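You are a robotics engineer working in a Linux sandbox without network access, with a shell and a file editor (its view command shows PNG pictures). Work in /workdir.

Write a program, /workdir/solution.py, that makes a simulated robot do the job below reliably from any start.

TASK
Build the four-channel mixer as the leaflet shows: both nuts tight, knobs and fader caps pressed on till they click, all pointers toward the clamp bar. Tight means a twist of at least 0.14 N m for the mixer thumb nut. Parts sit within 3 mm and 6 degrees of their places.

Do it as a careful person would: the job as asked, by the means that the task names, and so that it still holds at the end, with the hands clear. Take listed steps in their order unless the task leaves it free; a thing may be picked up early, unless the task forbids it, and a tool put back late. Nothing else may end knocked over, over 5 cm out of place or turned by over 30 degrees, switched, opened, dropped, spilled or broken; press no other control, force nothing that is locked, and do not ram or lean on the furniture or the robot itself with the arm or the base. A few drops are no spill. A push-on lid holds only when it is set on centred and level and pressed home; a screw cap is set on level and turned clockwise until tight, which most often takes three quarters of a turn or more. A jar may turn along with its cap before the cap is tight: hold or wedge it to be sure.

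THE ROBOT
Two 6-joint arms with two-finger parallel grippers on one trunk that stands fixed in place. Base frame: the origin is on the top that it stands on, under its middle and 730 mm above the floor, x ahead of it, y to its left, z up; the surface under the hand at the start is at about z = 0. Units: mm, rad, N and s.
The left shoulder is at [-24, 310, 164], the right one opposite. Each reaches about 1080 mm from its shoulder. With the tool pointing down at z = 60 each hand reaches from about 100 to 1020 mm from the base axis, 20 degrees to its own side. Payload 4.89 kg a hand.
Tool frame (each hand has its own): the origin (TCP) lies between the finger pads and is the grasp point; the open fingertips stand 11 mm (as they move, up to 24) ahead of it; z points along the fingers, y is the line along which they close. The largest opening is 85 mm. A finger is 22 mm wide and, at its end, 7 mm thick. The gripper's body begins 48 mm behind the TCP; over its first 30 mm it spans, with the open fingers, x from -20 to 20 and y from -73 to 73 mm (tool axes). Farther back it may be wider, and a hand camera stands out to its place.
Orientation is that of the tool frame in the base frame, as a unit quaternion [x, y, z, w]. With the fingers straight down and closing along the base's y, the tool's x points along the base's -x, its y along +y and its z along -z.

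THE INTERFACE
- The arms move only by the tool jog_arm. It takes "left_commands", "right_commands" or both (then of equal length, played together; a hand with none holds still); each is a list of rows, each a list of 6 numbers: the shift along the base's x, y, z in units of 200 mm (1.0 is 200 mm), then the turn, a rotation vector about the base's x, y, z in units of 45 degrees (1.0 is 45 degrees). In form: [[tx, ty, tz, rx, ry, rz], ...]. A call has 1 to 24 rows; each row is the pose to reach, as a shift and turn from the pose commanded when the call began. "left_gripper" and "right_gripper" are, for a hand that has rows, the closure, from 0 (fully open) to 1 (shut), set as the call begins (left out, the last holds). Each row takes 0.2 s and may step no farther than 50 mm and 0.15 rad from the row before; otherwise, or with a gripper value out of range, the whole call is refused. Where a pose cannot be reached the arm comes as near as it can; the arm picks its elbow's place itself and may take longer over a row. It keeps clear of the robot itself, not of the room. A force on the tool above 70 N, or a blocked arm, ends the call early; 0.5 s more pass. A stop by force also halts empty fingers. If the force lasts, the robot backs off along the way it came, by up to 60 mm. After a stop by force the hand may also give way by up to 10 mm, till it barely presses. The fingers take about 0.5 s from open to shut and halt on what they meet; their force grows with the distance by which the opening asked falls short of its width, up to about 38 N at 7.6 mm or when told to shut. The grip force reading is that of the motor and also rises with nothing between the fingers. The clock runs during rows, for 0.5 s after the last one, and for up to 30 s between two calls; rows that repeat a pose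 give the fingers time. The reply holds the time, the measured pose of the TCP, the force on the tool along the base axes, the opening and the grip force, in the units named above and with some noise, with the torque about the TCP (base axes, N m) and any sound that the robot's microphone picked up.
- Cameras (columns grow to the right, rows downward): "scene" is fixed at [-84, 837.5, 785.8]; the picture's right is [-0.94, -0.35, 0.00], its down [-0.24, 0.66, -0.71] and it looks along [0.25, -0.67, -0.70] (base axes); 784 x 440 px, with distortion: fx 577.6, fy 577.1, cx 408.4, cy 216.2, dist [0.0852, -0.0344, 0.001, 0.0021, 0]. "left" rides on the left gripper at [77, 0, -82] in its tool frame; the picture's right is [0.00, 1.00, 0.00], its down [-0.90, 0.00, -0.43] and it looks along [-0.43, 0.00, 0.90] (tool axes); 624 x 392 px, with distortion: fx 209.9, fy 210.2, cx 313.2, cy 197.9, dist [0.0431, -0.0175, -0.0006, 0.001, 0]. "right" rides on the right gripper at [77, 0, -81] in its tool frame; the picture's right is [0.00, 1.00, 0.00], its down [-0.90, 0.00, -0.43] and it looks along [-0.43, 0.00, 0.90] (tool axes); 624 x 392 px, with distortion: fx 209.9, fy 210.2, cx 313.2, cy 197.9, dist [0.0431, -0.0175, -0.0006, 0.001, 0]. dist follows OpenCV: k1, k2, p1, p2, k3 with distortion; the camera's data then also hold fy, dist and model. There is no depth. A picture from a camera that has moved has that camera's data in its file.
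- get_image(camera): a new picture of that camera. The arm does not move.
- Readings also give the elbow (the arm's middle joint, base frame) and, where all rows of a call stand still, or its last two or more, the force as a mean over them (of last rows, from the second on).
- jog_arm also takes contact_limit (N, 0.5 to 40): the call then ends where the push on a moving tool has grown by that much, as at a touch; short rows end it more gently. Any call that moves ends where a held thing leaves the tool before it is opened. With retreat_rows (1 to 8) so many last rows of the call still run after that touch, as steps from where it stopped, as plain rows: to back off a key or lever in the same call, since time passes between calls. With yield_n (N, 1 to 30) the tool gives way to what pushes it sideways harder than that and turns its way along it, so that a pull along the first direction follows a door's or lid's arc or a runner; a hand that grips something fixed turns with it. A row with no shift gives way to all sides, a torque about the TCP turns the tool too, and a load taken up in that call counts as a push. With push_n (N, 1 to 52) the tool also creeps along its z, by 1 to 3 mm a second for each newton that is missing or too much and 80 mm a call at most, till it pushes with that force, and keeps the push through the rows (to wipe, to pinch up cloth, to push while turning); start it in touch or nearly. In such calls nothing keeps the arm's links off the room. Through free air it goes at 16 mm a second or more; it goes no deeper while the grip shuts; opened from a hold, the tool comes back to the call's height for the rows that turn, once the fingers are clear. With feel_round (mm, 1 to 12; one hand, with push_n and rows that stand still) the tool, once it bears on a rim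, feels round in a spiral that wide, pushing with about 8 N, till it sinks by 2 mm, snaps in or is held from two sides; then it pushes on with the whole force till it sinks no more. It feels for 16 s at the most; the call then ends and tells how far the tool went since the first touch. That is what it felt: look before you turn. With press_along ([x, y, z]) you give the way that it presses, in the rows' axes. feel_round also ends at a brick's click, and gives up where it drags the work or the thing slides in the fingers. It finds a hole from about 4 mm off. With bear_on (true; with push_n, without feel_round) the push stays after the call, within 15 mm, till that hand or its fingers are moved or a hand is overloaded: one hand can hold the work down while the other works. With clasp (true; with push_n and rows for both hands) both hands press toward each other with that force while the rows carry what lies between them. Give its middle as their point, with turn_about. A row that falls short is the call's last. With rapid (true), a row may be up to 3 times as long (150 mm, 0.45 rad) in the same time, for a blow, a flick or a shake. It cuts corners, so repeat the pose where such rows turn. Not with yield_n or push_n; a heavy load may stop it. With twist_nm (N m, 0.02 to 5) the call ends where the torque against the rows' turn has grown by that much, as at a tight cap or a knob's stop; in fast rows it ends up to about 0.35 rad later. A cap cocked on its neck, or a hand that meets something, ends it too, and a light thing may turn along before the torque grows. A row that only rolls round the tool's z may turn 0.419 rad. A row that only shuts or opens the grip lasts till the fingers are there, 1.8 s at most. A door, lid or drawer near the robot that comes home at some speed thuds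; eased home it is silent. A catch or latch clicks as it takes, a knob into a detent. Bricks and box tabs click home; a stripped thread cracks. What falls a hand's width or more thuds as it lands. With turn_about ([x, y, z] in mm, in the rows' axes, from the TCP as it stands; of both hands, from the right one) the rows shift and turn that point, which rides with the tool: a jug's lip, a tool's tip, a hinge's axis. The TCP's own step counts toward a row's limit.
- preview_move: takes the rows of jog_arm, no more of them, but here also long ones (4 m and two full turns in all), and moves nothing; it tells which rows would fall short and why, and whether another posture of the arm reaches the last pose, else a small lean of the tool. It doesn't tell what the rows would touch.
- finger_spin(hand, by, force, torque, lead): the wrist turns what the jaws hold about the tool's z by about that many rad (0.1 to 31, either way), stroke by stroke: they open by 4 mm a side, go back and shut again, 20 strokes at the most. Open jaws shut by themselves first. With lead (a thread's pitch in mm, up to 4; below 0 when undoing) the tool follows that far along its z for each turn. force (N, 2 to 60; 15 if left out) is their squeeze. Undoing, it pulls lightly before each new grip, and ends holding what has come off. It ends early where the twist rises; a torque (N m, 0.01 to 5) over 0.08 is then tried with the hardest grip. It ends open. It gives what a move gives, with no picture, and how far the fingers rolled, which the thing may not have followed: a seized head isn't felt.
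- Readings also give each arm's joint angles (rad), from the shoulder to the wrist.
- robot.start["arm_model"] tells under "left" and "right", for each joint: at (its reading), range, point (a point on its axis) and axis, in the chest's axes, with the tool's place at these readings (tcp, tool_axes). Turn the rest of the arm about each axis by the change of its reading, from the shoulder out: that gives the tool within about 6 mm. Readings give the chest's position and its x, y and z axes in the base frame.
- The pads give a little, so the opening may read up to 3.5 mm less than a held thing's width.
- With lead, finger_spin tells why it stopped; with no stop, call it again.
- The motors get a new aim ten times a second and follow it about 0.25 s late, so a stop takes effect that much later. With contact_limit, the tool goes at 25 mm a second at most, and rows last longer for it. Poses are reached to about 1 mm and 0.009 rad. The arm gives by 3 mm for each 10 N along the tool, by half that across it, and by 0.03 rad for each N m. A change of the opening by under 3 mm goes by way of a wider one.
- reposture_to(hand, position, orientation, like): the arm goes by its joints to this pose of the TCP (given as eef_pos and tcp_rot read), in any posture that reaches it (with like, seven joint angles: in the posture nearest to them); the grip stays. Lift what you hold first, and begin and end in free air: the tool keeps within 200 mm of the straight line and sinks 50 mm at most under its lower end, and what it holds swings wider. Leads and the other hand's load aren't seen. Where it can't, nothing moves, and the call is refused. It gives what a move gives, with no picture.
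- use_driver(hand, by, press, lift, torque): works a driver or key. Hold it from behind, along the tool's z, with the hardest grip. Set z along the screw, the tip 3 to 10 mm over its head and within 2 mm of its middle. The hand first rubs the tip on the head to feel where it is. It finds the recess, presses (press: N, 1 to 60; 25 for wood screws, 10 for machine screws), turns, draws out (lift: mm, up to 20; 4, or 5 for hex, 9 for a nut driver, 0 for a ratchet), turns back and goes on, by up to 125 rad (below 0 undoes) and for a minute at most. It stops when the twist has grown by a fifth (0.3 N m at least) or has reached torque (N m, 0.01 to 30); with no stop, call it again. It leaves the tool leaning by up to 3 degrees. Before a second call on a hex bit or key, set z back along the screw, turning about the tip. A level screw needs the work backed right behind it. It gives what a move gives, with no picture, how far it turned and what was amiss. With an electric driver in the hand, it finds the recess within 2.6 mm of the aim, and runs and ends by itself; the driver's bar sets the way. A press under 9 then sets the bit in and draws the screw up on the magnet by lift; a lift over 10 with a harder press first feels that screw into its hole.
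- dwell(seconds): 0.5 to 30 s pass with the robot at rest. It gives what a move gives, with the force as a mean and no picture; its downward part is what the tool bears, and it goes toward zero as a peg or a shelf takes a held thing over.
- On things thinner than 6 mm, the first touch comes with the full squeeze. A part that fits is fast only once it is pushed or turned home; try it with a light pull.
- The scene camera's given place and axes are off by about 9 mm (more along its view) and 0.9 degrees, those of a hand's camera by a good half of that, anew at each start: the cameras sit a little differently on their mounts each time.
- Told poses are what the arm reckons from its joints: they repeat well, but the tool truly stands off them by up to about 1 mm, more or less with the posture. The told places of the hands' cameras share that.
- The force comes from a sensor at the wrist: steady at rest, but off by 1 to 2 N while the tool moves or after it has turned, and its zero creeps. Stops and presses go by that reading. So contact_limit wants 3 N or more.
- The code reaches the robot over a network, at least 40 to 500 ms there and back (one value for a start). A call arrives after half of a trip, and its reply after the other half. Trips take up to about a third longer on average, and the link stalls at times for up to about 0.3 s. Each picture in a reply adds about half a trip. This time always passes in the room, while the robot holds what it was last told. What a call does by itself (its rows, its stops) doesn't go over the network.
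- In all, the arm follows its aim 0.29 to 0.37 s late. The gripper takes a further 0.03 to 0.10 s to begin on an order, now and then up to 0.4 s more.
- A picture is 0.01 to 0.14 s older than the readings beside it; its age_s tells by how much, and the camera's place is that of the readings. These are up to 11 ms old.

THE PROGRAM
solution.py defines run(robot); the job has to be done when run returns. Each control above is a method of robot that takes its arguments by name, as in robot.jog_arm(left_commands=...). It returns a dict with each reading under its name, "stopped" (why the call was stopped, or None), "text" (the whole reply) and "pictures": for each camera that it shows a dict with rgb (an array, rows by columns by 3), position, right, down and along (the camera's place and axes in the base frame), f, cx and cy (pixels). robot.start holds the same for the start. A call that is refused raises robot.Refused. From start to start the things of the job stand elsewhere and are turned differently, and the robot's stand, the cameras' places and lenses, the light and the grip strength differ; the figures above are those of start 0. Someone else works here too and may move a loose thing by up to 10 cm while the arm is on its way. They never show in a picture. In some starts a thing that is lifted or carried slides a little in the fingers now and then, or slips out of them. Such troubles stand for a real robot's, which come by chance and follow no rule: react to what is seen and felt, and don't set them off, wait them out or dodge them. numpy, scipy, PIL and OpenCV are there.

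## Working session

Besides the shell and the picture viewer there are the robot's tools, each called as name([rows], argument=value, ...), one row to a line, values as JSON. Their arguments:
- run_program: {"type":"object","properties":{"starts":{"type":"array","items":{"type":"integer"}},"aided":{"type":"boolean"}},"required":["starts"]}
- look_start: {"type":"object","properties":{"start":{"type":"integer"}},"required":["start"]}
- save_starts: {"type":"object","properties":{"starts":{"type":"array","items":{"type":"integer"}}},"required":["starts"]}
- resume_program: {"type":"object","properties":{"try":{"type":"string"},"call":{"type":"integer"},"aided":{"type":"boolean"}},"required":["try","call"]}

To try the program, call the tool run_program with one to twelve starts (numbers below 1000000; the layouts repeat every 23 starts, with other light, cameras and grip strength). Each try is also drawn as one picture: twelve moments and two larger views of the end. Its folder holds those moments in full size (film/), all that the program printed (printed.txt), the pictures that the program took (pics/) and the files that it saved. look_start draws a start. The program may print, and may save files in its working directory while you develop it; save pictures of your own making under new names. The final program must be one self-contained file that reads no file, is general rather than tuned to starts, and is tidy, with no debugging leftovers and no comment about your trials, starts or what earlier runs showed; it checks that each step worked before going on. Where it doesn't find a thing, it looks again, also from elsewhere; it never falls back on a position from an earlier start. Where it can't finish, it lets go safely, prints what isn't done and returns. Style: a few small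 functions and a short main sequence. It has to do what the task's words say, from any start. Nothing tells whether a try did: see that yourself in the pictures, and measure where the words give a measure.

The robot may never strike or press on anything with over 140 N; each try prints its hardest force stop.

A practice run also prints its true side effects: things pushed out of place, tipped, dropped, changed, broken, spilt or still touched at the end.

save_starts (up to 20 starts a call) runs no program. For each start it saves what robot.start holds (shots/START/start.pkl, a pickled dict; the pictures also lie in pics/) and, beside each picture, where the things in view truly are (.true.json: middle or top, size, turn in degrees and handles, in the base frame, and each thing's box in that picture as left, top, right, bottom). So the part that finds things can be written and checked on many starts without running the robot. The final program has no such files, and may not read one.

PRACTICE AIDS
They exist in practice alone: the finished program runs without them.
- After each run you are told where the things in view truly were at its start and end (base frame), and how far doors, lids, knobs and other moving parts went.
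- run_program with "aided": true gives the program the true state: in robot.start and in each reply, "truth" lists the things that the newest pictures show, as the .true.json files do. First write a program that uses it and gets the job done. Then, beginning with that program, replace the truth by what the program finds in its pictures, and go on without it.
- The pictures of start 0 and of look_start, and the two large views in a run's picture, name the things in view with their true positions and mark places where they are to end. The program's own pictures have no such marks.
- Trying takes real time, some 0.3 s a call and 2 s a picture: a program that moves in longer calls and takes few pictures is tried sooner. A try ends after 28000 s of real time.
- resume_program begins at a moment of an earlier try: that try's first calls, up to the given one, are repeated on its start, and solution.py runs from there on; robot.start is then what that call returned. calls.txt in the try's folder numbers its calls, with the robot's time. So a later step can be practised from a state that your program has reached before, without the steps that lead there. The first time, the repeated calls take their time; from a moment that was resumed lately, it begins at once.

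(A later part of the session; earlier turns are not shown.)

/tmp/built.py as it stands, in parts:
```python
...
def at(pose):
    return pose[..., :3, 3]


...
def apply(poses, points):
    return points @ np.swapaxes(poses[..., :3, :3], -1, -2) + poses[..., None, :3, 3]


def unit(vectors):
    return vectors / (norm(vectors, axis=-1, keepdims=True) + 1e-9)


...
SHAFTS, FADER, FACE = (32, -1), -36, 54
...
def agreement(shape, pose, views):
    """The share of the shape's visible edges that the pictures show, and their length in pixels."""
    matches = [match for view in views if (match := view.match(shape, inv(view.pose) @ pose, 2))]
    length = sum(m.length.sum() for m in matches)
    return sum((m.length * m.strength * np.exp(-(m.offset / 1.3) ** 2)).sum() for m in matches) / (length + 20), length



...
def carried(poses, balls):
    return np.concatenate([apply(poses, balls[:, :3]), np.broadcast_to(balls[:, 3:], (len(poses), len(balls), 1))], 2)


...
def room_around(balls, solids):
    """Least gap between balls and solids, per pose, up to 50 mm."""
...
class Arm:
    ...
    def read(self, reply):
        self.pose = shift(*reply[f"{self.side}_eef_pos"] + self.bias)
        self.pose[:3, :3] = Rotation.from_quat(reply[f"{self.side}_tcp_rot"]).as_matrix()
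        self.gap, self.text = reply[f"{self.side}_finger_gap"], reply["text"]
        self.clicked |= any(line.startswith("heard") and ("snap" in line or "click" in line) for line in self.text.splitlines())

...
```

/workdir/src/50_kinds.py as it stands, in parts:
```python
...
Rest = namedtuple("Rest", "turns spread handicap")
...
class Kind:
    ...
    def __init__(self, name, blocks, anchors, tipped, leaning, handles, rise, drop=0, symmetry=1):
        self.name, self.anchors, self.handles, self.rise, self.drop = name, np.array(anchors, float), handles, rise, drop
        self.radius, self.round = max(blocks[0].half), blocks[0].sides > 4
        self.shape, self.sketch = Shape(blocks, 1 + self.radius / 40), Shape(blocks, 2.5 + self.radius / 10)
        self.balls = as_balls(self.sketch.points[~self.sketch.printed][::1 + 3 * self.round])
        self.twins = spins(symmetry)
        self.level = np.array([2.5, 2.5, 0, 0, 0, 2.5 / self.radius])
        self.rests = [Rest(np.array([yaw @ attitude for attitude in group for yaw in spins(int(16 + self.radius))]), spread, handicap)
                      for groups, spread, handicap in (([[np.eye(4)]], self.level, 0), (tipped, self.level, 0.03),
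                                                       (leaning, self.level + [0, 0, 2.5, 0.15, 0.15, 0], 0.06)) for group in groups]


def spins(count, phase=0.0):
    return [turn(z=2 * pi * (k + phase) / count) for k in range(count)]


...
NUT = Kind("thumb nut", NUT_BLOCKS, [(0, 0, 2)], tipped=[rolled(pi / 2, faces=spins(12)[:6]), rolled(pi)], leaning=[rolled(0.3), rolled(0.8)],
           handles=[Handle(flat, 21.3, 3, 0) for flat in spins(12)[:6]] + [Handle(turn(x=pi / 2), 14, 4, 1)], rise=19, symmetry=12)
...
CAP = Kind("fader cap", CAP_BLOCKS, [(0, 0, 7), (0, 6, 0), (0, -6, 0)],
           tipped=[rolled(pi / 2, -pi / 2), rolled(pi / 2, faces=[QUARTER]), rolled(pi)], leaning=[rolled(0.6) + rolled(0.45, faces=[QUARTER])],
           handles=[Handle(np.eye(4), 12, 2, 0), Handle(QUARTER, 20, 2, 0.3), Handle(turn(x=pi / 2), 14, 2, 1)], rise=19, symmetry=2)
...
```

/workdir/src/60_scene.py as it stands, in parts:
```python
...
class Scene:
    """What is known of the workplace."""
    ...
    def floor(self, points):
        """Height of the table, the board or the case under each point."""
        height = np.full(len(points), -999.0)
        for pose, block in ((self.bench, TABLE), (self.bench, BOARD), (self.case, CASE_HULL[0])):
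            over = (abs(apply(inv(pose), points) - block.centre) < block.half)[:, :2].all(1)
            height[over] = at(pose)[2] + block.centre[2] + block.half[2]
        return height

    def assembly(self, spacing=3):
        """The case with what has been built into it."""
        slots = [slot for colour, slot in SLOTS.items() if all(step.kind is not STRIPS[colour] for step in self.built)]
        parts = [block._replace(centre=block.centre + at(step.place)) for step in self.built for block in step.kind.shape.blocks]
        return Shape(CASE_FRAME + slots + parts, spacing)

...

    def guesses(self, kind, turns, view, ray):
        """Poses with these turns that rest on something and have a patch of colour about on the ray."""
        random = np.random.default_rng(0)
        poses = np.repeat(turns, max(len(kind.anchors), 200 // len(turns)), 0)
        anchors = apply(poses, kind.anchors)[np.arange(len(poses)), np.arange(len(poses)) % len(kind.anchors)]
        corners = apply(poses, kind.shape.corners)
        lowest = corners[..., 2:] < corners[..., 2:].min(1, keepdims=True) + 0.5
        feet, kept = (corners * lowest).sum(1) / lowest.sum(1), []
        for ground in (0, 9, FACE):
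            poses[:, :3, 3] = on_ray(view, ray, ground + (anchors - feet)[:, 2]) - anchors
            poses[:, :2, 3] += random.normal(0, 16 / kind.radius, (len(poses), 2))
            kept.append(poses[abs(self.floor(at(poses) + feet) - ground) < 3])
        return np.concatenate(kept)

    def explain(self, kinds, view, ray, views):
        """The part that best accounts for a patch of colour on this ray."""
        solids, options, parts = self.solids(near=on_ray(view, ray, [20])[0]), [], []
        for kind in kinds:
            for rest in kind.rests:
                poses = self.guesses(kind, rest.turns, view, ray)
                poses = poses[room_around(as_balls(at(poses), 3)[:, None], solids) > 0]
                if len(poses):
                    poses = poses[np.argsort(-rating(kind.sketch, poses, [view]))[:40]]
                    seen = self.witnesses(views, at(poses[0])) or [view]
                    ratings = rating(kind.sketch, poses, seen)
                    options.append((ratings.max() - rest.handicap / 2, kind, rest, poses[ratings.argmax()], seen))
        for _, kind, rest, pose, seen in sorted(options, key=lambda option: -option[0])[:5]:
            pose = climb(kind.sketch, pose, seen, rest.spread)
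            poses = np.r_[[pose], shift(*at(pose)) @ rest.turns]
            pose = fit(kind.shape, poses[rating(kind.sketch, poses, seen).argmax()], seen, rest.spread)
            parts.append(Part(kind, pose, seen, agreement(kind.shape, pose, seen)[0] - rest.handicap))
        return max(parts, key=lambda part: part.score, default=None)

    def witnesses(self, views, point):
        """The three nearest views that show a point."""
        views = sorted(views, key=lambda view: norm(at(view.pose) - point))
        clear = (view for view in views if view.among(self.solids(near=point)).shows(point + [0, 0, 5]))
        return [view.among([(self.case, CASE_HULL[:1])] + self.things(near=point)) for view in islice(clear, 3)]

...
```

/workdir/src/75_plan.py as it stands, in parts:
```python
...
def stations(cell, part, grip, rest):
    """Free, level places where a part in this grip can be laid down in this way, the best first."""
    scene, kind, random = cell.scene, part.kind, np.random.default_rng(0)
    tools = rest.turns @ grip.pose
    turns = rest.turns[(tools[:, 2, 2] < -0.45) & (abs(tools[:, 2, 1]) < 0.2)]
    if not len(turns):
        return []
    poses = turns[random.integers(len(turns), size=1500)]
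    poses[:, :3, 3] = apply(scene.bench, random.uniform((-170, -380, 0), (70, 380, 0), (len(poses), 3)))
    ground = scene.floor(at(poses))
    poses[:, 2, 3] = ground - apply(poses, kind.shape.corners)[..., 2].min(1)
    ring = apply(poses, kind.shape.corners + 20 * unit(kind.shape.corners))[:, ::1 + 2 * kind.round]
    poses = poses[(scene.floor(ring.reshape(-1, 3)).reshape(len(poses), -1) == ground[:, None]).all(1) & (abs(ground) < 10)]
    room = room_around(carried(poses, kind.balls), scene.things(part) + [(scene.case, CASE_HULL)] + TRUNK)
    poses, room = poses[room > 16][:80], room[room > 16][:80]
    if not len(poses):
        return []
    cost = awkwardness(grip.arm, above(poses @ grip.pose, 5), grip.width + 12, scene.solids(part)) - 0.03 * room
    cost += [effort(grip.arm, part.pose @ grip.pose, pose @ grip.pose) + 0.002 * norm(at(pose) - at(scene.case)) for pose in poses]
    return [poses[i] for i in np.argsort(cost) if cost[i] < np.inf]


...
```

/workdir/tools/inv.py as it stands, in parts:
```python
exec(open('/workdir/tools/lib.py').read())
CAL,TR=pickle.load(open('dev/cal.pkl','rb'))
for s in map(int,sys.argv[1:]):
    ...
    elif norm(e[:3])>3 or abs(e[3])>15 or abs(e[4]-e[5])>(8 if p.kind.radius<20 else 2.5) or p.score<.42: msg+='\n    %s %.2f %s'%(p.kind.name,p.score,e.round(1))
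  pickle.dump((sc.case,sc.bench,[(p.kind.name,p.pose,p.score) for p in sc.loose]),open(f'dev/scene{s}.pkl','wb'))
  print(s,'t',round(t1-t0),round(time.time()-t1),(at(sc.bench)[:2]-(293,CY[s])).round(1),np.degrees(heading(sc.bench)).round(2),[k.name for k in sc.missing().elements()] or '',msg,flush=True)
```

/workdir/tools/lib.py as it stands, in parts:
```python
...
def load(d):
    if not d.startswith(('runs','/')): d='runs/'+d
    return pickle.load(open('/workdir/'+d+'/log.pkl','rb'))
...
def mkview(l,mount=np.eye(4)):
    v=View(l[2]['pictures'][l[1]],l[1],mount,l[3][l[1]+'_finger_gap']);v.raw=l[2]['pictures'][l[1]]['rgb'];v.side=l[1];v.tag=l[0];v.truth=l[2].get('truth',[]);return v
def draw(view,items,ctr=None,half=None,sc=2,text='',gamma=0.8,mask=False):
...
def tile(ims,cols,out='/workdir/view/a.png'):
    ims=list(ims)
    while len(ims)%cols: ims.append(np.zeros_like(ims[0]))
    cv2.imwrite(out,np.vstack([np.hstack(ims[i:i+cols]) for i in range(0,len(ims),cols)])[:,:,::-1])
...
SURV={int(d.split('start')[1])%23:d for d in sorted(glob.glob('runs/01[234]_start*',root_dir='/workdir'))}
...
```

```bash
cd /workdir; python - <<'E'
p='src/60_scene.py';s=open(p).read()
s=s.replace('''    def guesses(self, kind, turns, view, ray):
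        """Poses with these turns that rest on something and have a patch of colour about on the ray."""''','''    def guesses(self, kind, rest, view, ray):
        """Poses that rest in this way, leaning only where the ground steps, and have a patch of colour about on the ray."""''')
s=s.replace("np.repeat(turns, max(len(kind.anchors), 200 // len(turns)), 0)","np.repeat(rest.turns, max(len(kind.anchors), 200 // len(rest.turns)), 0)").replace("self.guesses(kind, rest.turns, view, ray)","self.guesses(kind, rest, view, ray)")
s=s.replace('''        return np.concatenate(kept)
''','''        poses = np.concatenate(kept)
        return poses[self.uneven(kind, poses, 4) | (at(poses)[:, 2] > FACE)] if rest.spread[3] else poses
''')
s=s.replace('''        height = np.full(len(points), -999.0)''','''        height = np.full(points.shape[:-1], -999.0)''').replace("< block.half)[:, :2].all(1)","< block.half)[..., :2].all(-1)")
s=s.replace('''    def assembly(''','''    def uneven(self, kind, poses, beyond):
        """For each pose of a part: whether the ground steps under it or so far beyond it."""
        return np.ptp(self.floor(apply(poses, kind.shape.corners + beyond * unit(kind.shape.corners))), axis=1) > 1

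    def assembly(''')
open(p,'w').write(s)
p='src/75_plan.py';s=open(p).read()
a=s.index("    ring = apply");b=s.index("    room = room_around(carried(poses, kind.balls)")
s=s[:a]+"    poses = poses[~scene.uneven(kind, poses, 20) & (ground < 10)]\n"+s[b:]
open(p,'w').write(s)
p='src/50_kinds.py';s=open(p).read()
a=s.index("        self.rests = ");b=s.index("def spins")
s=s[:a]+'''        free = self.level + np.r_[0, 0, 2.5, [min(0.2, 400 / self.radius ** 2)] * 2, 0]
        self.rests = [Rest(np.array([yaw @ attitude for attitude in group for yaw in spins(int(16 + self.radius))]), spread, handicap)
                      for groups, spread, handicap in (([[np.eye(4)]], self.level, 0), (tipped, self.level, 0.03), (leaning, free, 0.05))
                      for group in groups]


'''+s[b:]
open(p,'w').write(s)
E
cat > /tmp/a.py <<'E'
exec(open('/workdir/tools/lib.py').read())
CAL,TR=pickle.load(open('dev/cal.pkl','rb'));ims=[]
def scene_of(s):
    sc=Scene();sc.case,sc.bench,ps=pickle.load(open(f'dev/scene{s}.pkl','rb'));return sc
for s,K,c in((6,NUT,None),(1,CAP,(453,-403,7)),(8,CAP,None)):
  sc=scene_of(s);L=load(SURV[s]); V=[mkview(l,CAL[s,l[1]][1]) for l in L if l[0] in('survey',)]
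  if s==6: c=[t for t in TR[s] if t.get('tilt')==48][0]['centre']
  if s==8: c=min([t['centre'] for t in TR[s] if 'cap' in t['name']],key=lambda c:norm(np.subtract(c,(150,-420,0))))
  c=np.array(c,float);W=sc.witnesses(V,c)
  for w in W:
    p=sc.explain([K],w,unit(c-at(w.pose)),V);print(s,p.score,at(p.pose),c)
    ims+=[draw(v,[(K.shape,p.pose)],c,24,4,'%.2f'%agreement(K.shape,p.pose,[v])[0],gamma=.6) for v in (W+W)[:3]]
tile(ims,9)
E
python /tmp/a.py
```

```text
6 0.3301337179718395 [ 184.14 -418.69    9.07] [ 182. -418.   10.]
6 0.3286392177943898 [ 184.06 -418.66    9.16] [ 182. -418.   10.]
6 0.3328079322882552 [ 184.08 -418.75    8.84] [ 182. -418.   10.]
1 0.4830082053951211 [ 453.04 -403.41    7.  ] [ 453. -403.    7.]
1 0.5131857827541755 [ 453.13 -403.34    7.  ] [ 453. -403.    7.]
1 0.4818716892322919 [ 453.03 -403.41    7.  ] [ 453. -403.    7.]
8 0.3623013009885643 [  60.23 -288.72    9.8 ] [  59. -289.    7.]
8 0.37106805242580565 [  60.33 -288.88    9.8 ] [  59. -289.    7.]
8 0.31930057412649115 [  60.06 -287.82    7.  ] [  59. -289.    7.]
```

View /workdir/view/a.png

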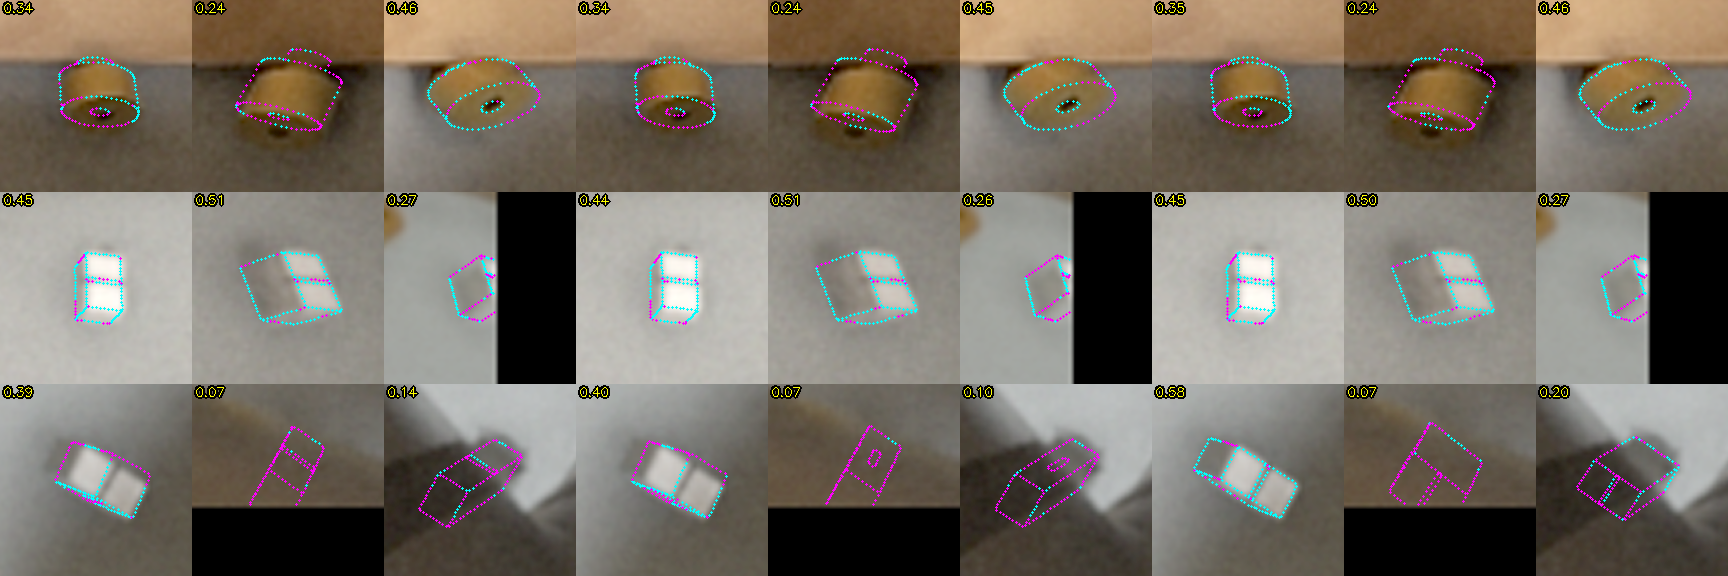

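```bash
cd /workdir; ls; wc -l src/*; cat src/00_head.py src/10_geom.py src/20_shapes.py
```

```text
dev
pics
runs
shots
solution.py
src
start0
tools
view
   16 src/00_head.py
   52 src/10_geom.py
  126 src/20_shapes.py
  192 src/30_vision.py
   84 src/40_arm.py
   62 src/50_kinds.py
  162 src/60_scene.py
  131 src/70_motion.py
  121 src/75_plan.py
  317 src/80_work.py
 1263 total
"""Builds the four-channel mixer: strips, clamp bar, nuts, knobs, fader caps.

Parts are found with the hand cameras by fitting the edges of simple solid models.
Poses are 4 x 4 matrices in the base frame; units are mm, rad and N.
"""
from collections import Counter, namedtuple
from copy import copy
from functools import cached_property, lru_cache
from itertools import chain, islice, product

import cv2
import numpy as np
from numpy import pi, radians
from numpy.linalg import inv, norm
from scipy.spatial.transform import Rotation


# ---------------------------------------------------------------- poses

def shift(x=0.0, y=0.0, z=0.0):
    pose = np.eye(4)
    pose[:3, 3] = x, y, z
    return pose


def turn(x=0.0, y=0.0, z=0.0):
    pose = np.eye(4)
    pose[:3, :3] = cv2.Rodrigues(np.array([x, y, z], float))[0]
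    return pose


def at(pose):
    return pose[..., :3, 3]


def rotvec(pose):
    return Rotation.from_matrix(pose[..., :3, :3]).as_rotvec()


def apply(poses, points):
    return points @ np.swapaxes(poses[..., :3, :3], -1, -2) + poses[..., None, :3, 3]


def unit(vectors):
    return vectors / (norm(vectors, axis=-1, keepdims=True) + 1e-9)


def dot(a, b):
    return np.einsum("...i,...i", a, b)


def wrap(angle):
    return (angle + pi) % (2 * pi) - pi


def tilt(pose):
    """Rotation vector that takes the vertical to the pose's z axis."""
    x, y, z = pose[:3, 2]
    return np.arctan2(np.hypot(x, y), z) * unit(np.array([-y, x, 0]))


def heading(pose):
    level = turn(*-tilt(pose)) @ pose
    return np.arctan2(level[1, 0], level[0, 0])


DOWN = turn(y=pi)


# ---------------------------------------------------------------- shapes

Block = namedtuple("Block", "centre half colour sides taper", defaults=(4, 1))  # an upright box or drum; if flat, a print


def box(x0, x1, y0, y1, z0, z1, colour=None):
    low, high = np.array([x0, y0, z0]), np.array([x1, y1, z1])
    return Block((low + high) / 2, abs(high - low) / 2, colour)


def drum(x, y, radius, z0, z1, colour=None, sides=24, taper=1):
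    return box(x - radius, x + radius, y - radius, y + radius, z0, z1, colour)._replace(sides=sides, taper=taper)


def distance(block, points):
    """Signed distance of points from a block."""
    local = points - block.centre
    over = abs(local) - block.half
    if block.sides > 4:
        over = np.stack([np.hypot(local[..., 0], local[..., 1]) - block.half[0], over[..., 2]], -1)
    return norm(np.maximum(over, 0), axis=-1) + np.minimum(over.max(-1), 0)


def outline(block):
    """Corners of a block's ground plan, anticlockwise, about its centre."""
    angles = (np.arange(block.sides) + 0.5) * 2 * pi / block.sides
    return np.c_[np.cos(angles), np.sin(angles), 0 * angles] * block.half * (2 ** 0.5 if block.sides == 4 else 1)


def block_edges(block):
    """Each edge as: start, end, the normals of its two faces, the way out of the block."""
    ring, up = outline(block), np.array([0, 0, 1.0])
    foot, top = block.centre - block.half * up + ring, block.centre + block.half * up + ring * block.taper
    walls = unit(np.cross(ring - np.roll(ring, 1, 0), up))
    for i, wall in enumerate(walls):
        if block.half[2] == 0:
            facing = up if block.centre[2] > -4 else -up
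            yield top[i - 1], top[i], facing, facing, wall
        else:
            yield top[i - 1], top[i], up, wall, wall + up
            yield foot[i - 1], foot[i], -up, wall, wall - up
            yield foot[i - 1], top[i - 1], walls[i - 1], wall, wall + walls[i - 1]


class Shape:
    """Blocks, and points along their edges for matching against pictures."""

    def __init__(self, blocks, spacing):
        self.blocks = blocks
        self.solids = [b for b in blocks if b.half[2] > 0]
        self.corners = np.vstack([b.centre + outline(b) + [0, 0, s * b.half[2]] for b in self.solids for s in (-1, 1)])
        rows = []
        for block in (b for b in blocks if b.colour):
            for a, b, *rest in block_edges(block):
                count = max(1, round(norm(b - a) / spacing))
                rows += [(a + (b - a) * (i + 0.5) / count, (b - a) / count, *rest, TINTS[block.colour]) for i in range(count)]
        self.points, self.steps, self.face_a, self.face_b, self.outward, self.tints = np.array(rows).transpose(1, 0, 2)
        bend = dot(self.face_a, self.face_b)
        self.smooth, self.printed = abs(bend - 0.85) < 0.14, bend > 0.99

    def showing(self, eyes):
        """Which edge points face these eyes, and which of them bound their block in the picture."""
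        a, b = (eyes @ face.T > dot(face, self.points) for face in (self.face_a, self.face_b))
        return (a ^ b) | (a & ~self.smooth), (a ^ b) | self.printed


def hidden(solids, eye, points):
    """Which points lie behind one of the solids; a solid is a pose and blocks."""
    covered = np.zeros(len(points), bool)
    for pose, blocks in solids:
        local = apply(inv(pose), np.r_[[eye], points])
        rays = local[0] - local[1:] + 1e-9
        for block in blocks:
            start, half = local[1:] - block.centre, block.half * ((0.93, 0.93, 1) if block.sides > 4 else 1) - 0.1
            ends = np.stack([(-half - start) / rays, (half - start) / rays])
            enter, leave = ends.min(0), ends.max(0)
            if block.sides > 4:
                a, b = dot(rays[:, :2], rays[:, :2]), dot(rays[:, :2], start[:, :2])
                root = np.sqrt(np.maximum(b * b - a * (dot(start[:, :2], start[:, :2]) - half[0] ** 2), 0))
                enter[:, :2], leave[:, :2] = ((-b - root) / a)[:, None], ((root - b) / a)[:, None]
            covered |= np.maximum(enter.max(1), 0) < np.minimum(leave.min(1), 1)
    return covered


# How each colour differs from what lies round it, as weights on the logarithms of red, green and blue.
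TINTS = {"red": (1, -1, 0), "yellow": (0, 1, -1), "green": (-1, 1, 0), "blue": (-1, 0, 1), "brass": (0, 1, -1),
         "white": (0.4, 0.3, 0.3), "dark": (-0.4, -0.4, -0.2), "any": (0, 0, 0)}
CHANNELS = {"red": 57, "yellow": 19, "green": -19, "blue": -57}
STUDS = [(59, -97), (59, 97)]
SHAFTS, FADER, FACE = (32, -1), -36, 54

# The case, from its middle at the height of the strips' faces; x points to the back.
CASE_FRAME = ([box(-74, 74, -77.5, 77.5, -45, -3)] + [box(-74, 74, s * 77.5, s * 111, -45, 0) for s in (-1, 1)]
              + [box(-73.5, -67.6, y - 16, y + 16, -3, -3, colour) for colour, y in CHANNELS.items()])
SLOTS = {colour: box(-52.4, 52.4, y - 15.5, y + 15.5, -3, -3, "dark") for colour, y in CHANNELS.items()}


def strip_blocks(colour):
    """A channel strip, from the middle of its face."""
    return ([box(-67, 67, -18.5, 18.5, -3, 0, "any"), box(-52, 52, -15, 15, -34, -3, "any"), box(-65, -57, -7, 7, 0, 18, colour),
             box(-67, -53, -18.5, 18.5, 0, 0, colour), box(49.5, 67, -18.5, 18.5, 0, 0, colour), box(-51.5, -21, -1.4, 1.4, 0, 0, "dark"),
             box(FADER - 3, FADER + 3, -1, 1, 0, 9)]
            + [block for x in SHAFTS for block in (drum(x, 0, 8, 0, 0, colour, 16), drum(x, 0, 3, 0, 10))])


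def knob_blocks(colour):
    return [drum(0, 0, 8, -8.5, 8.2, colour, taper=0.94), drum(0, 0, 3.3, -8.5, -8.5, "dark", 12),
            box(0.7, 7.5, -0.85, 0.85, 8.7, 8.7, "dark" if colour == "yellow" else "white")]


BAR_BLOCKS = [box(-8, 8, -110, 110, -5, 5, "any")] + [drum(0, y, 2.9, z, z, "dark", 12) for _, y in STUDS for z in (-5, 5)]
NUT_BLOCKS = [drum(0, 0, 10.9, -3, 7, "brass"), drum(0, 0, 5.5, -7, -3, "any")] + [drum(0, 0, 2.7, z, z, "dark", 12) for z in (-7, 7)]
CAP_BLOCKS = [box(-9.8, 9.8, -5.8, 5.8, -7, 7, "any"), box(-0.7, 0.7, -5.8, 5.8, 7, 7, "dark"), box(-3, 3, -1.2, 1.2, -7, -7, "dark")]
CASE_HULL = [box(-76, 76, -112, 112, -45, 0)] + [drum(x, y, 2.5, 0, 17) for x, y in STUDS]
SHUT_PADS = [box(-8.7, 8.7, s * 0.5, s * 6, -11.7, 24.3, "any") for s in (-1, 1)]

# The workplace, in the bench frame: origin on the table under the board's middle, x toward the wall.
TABLE, BOARD = box(-350, 222, -600, 600, -40, 0), box(-101, 101, -400, 400, 0, 9, "any")
ROOM = [(shift(), [TABLE, BOARD, box(222, 400, -560, 900, -40, 2000), drum(190, -462, 16, 160, 2000),
                   box(-60, 400, 598, 900, -40, 2000), box(178, 222, 45, 478, 0, 300)]),
        (shift(111) @ turn(y=radians(13)), [box(0, 60, 45, 478, 0, 312)])]
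# The robot's own fixed parts: the mast, its bracket and the arms' feet.
TRUNK = [(shift(), [drum(0, 0, 50, 0, 80), box(-110, 82, -24, 24, 80, 122), drum(60, 420, 76, 0, 100), drum(60, -420, 76, 0, 100)]),
         (shift(z=110) @ turn(y=-0.13), [drum(0, 0, 28, 0, 800)])]
```

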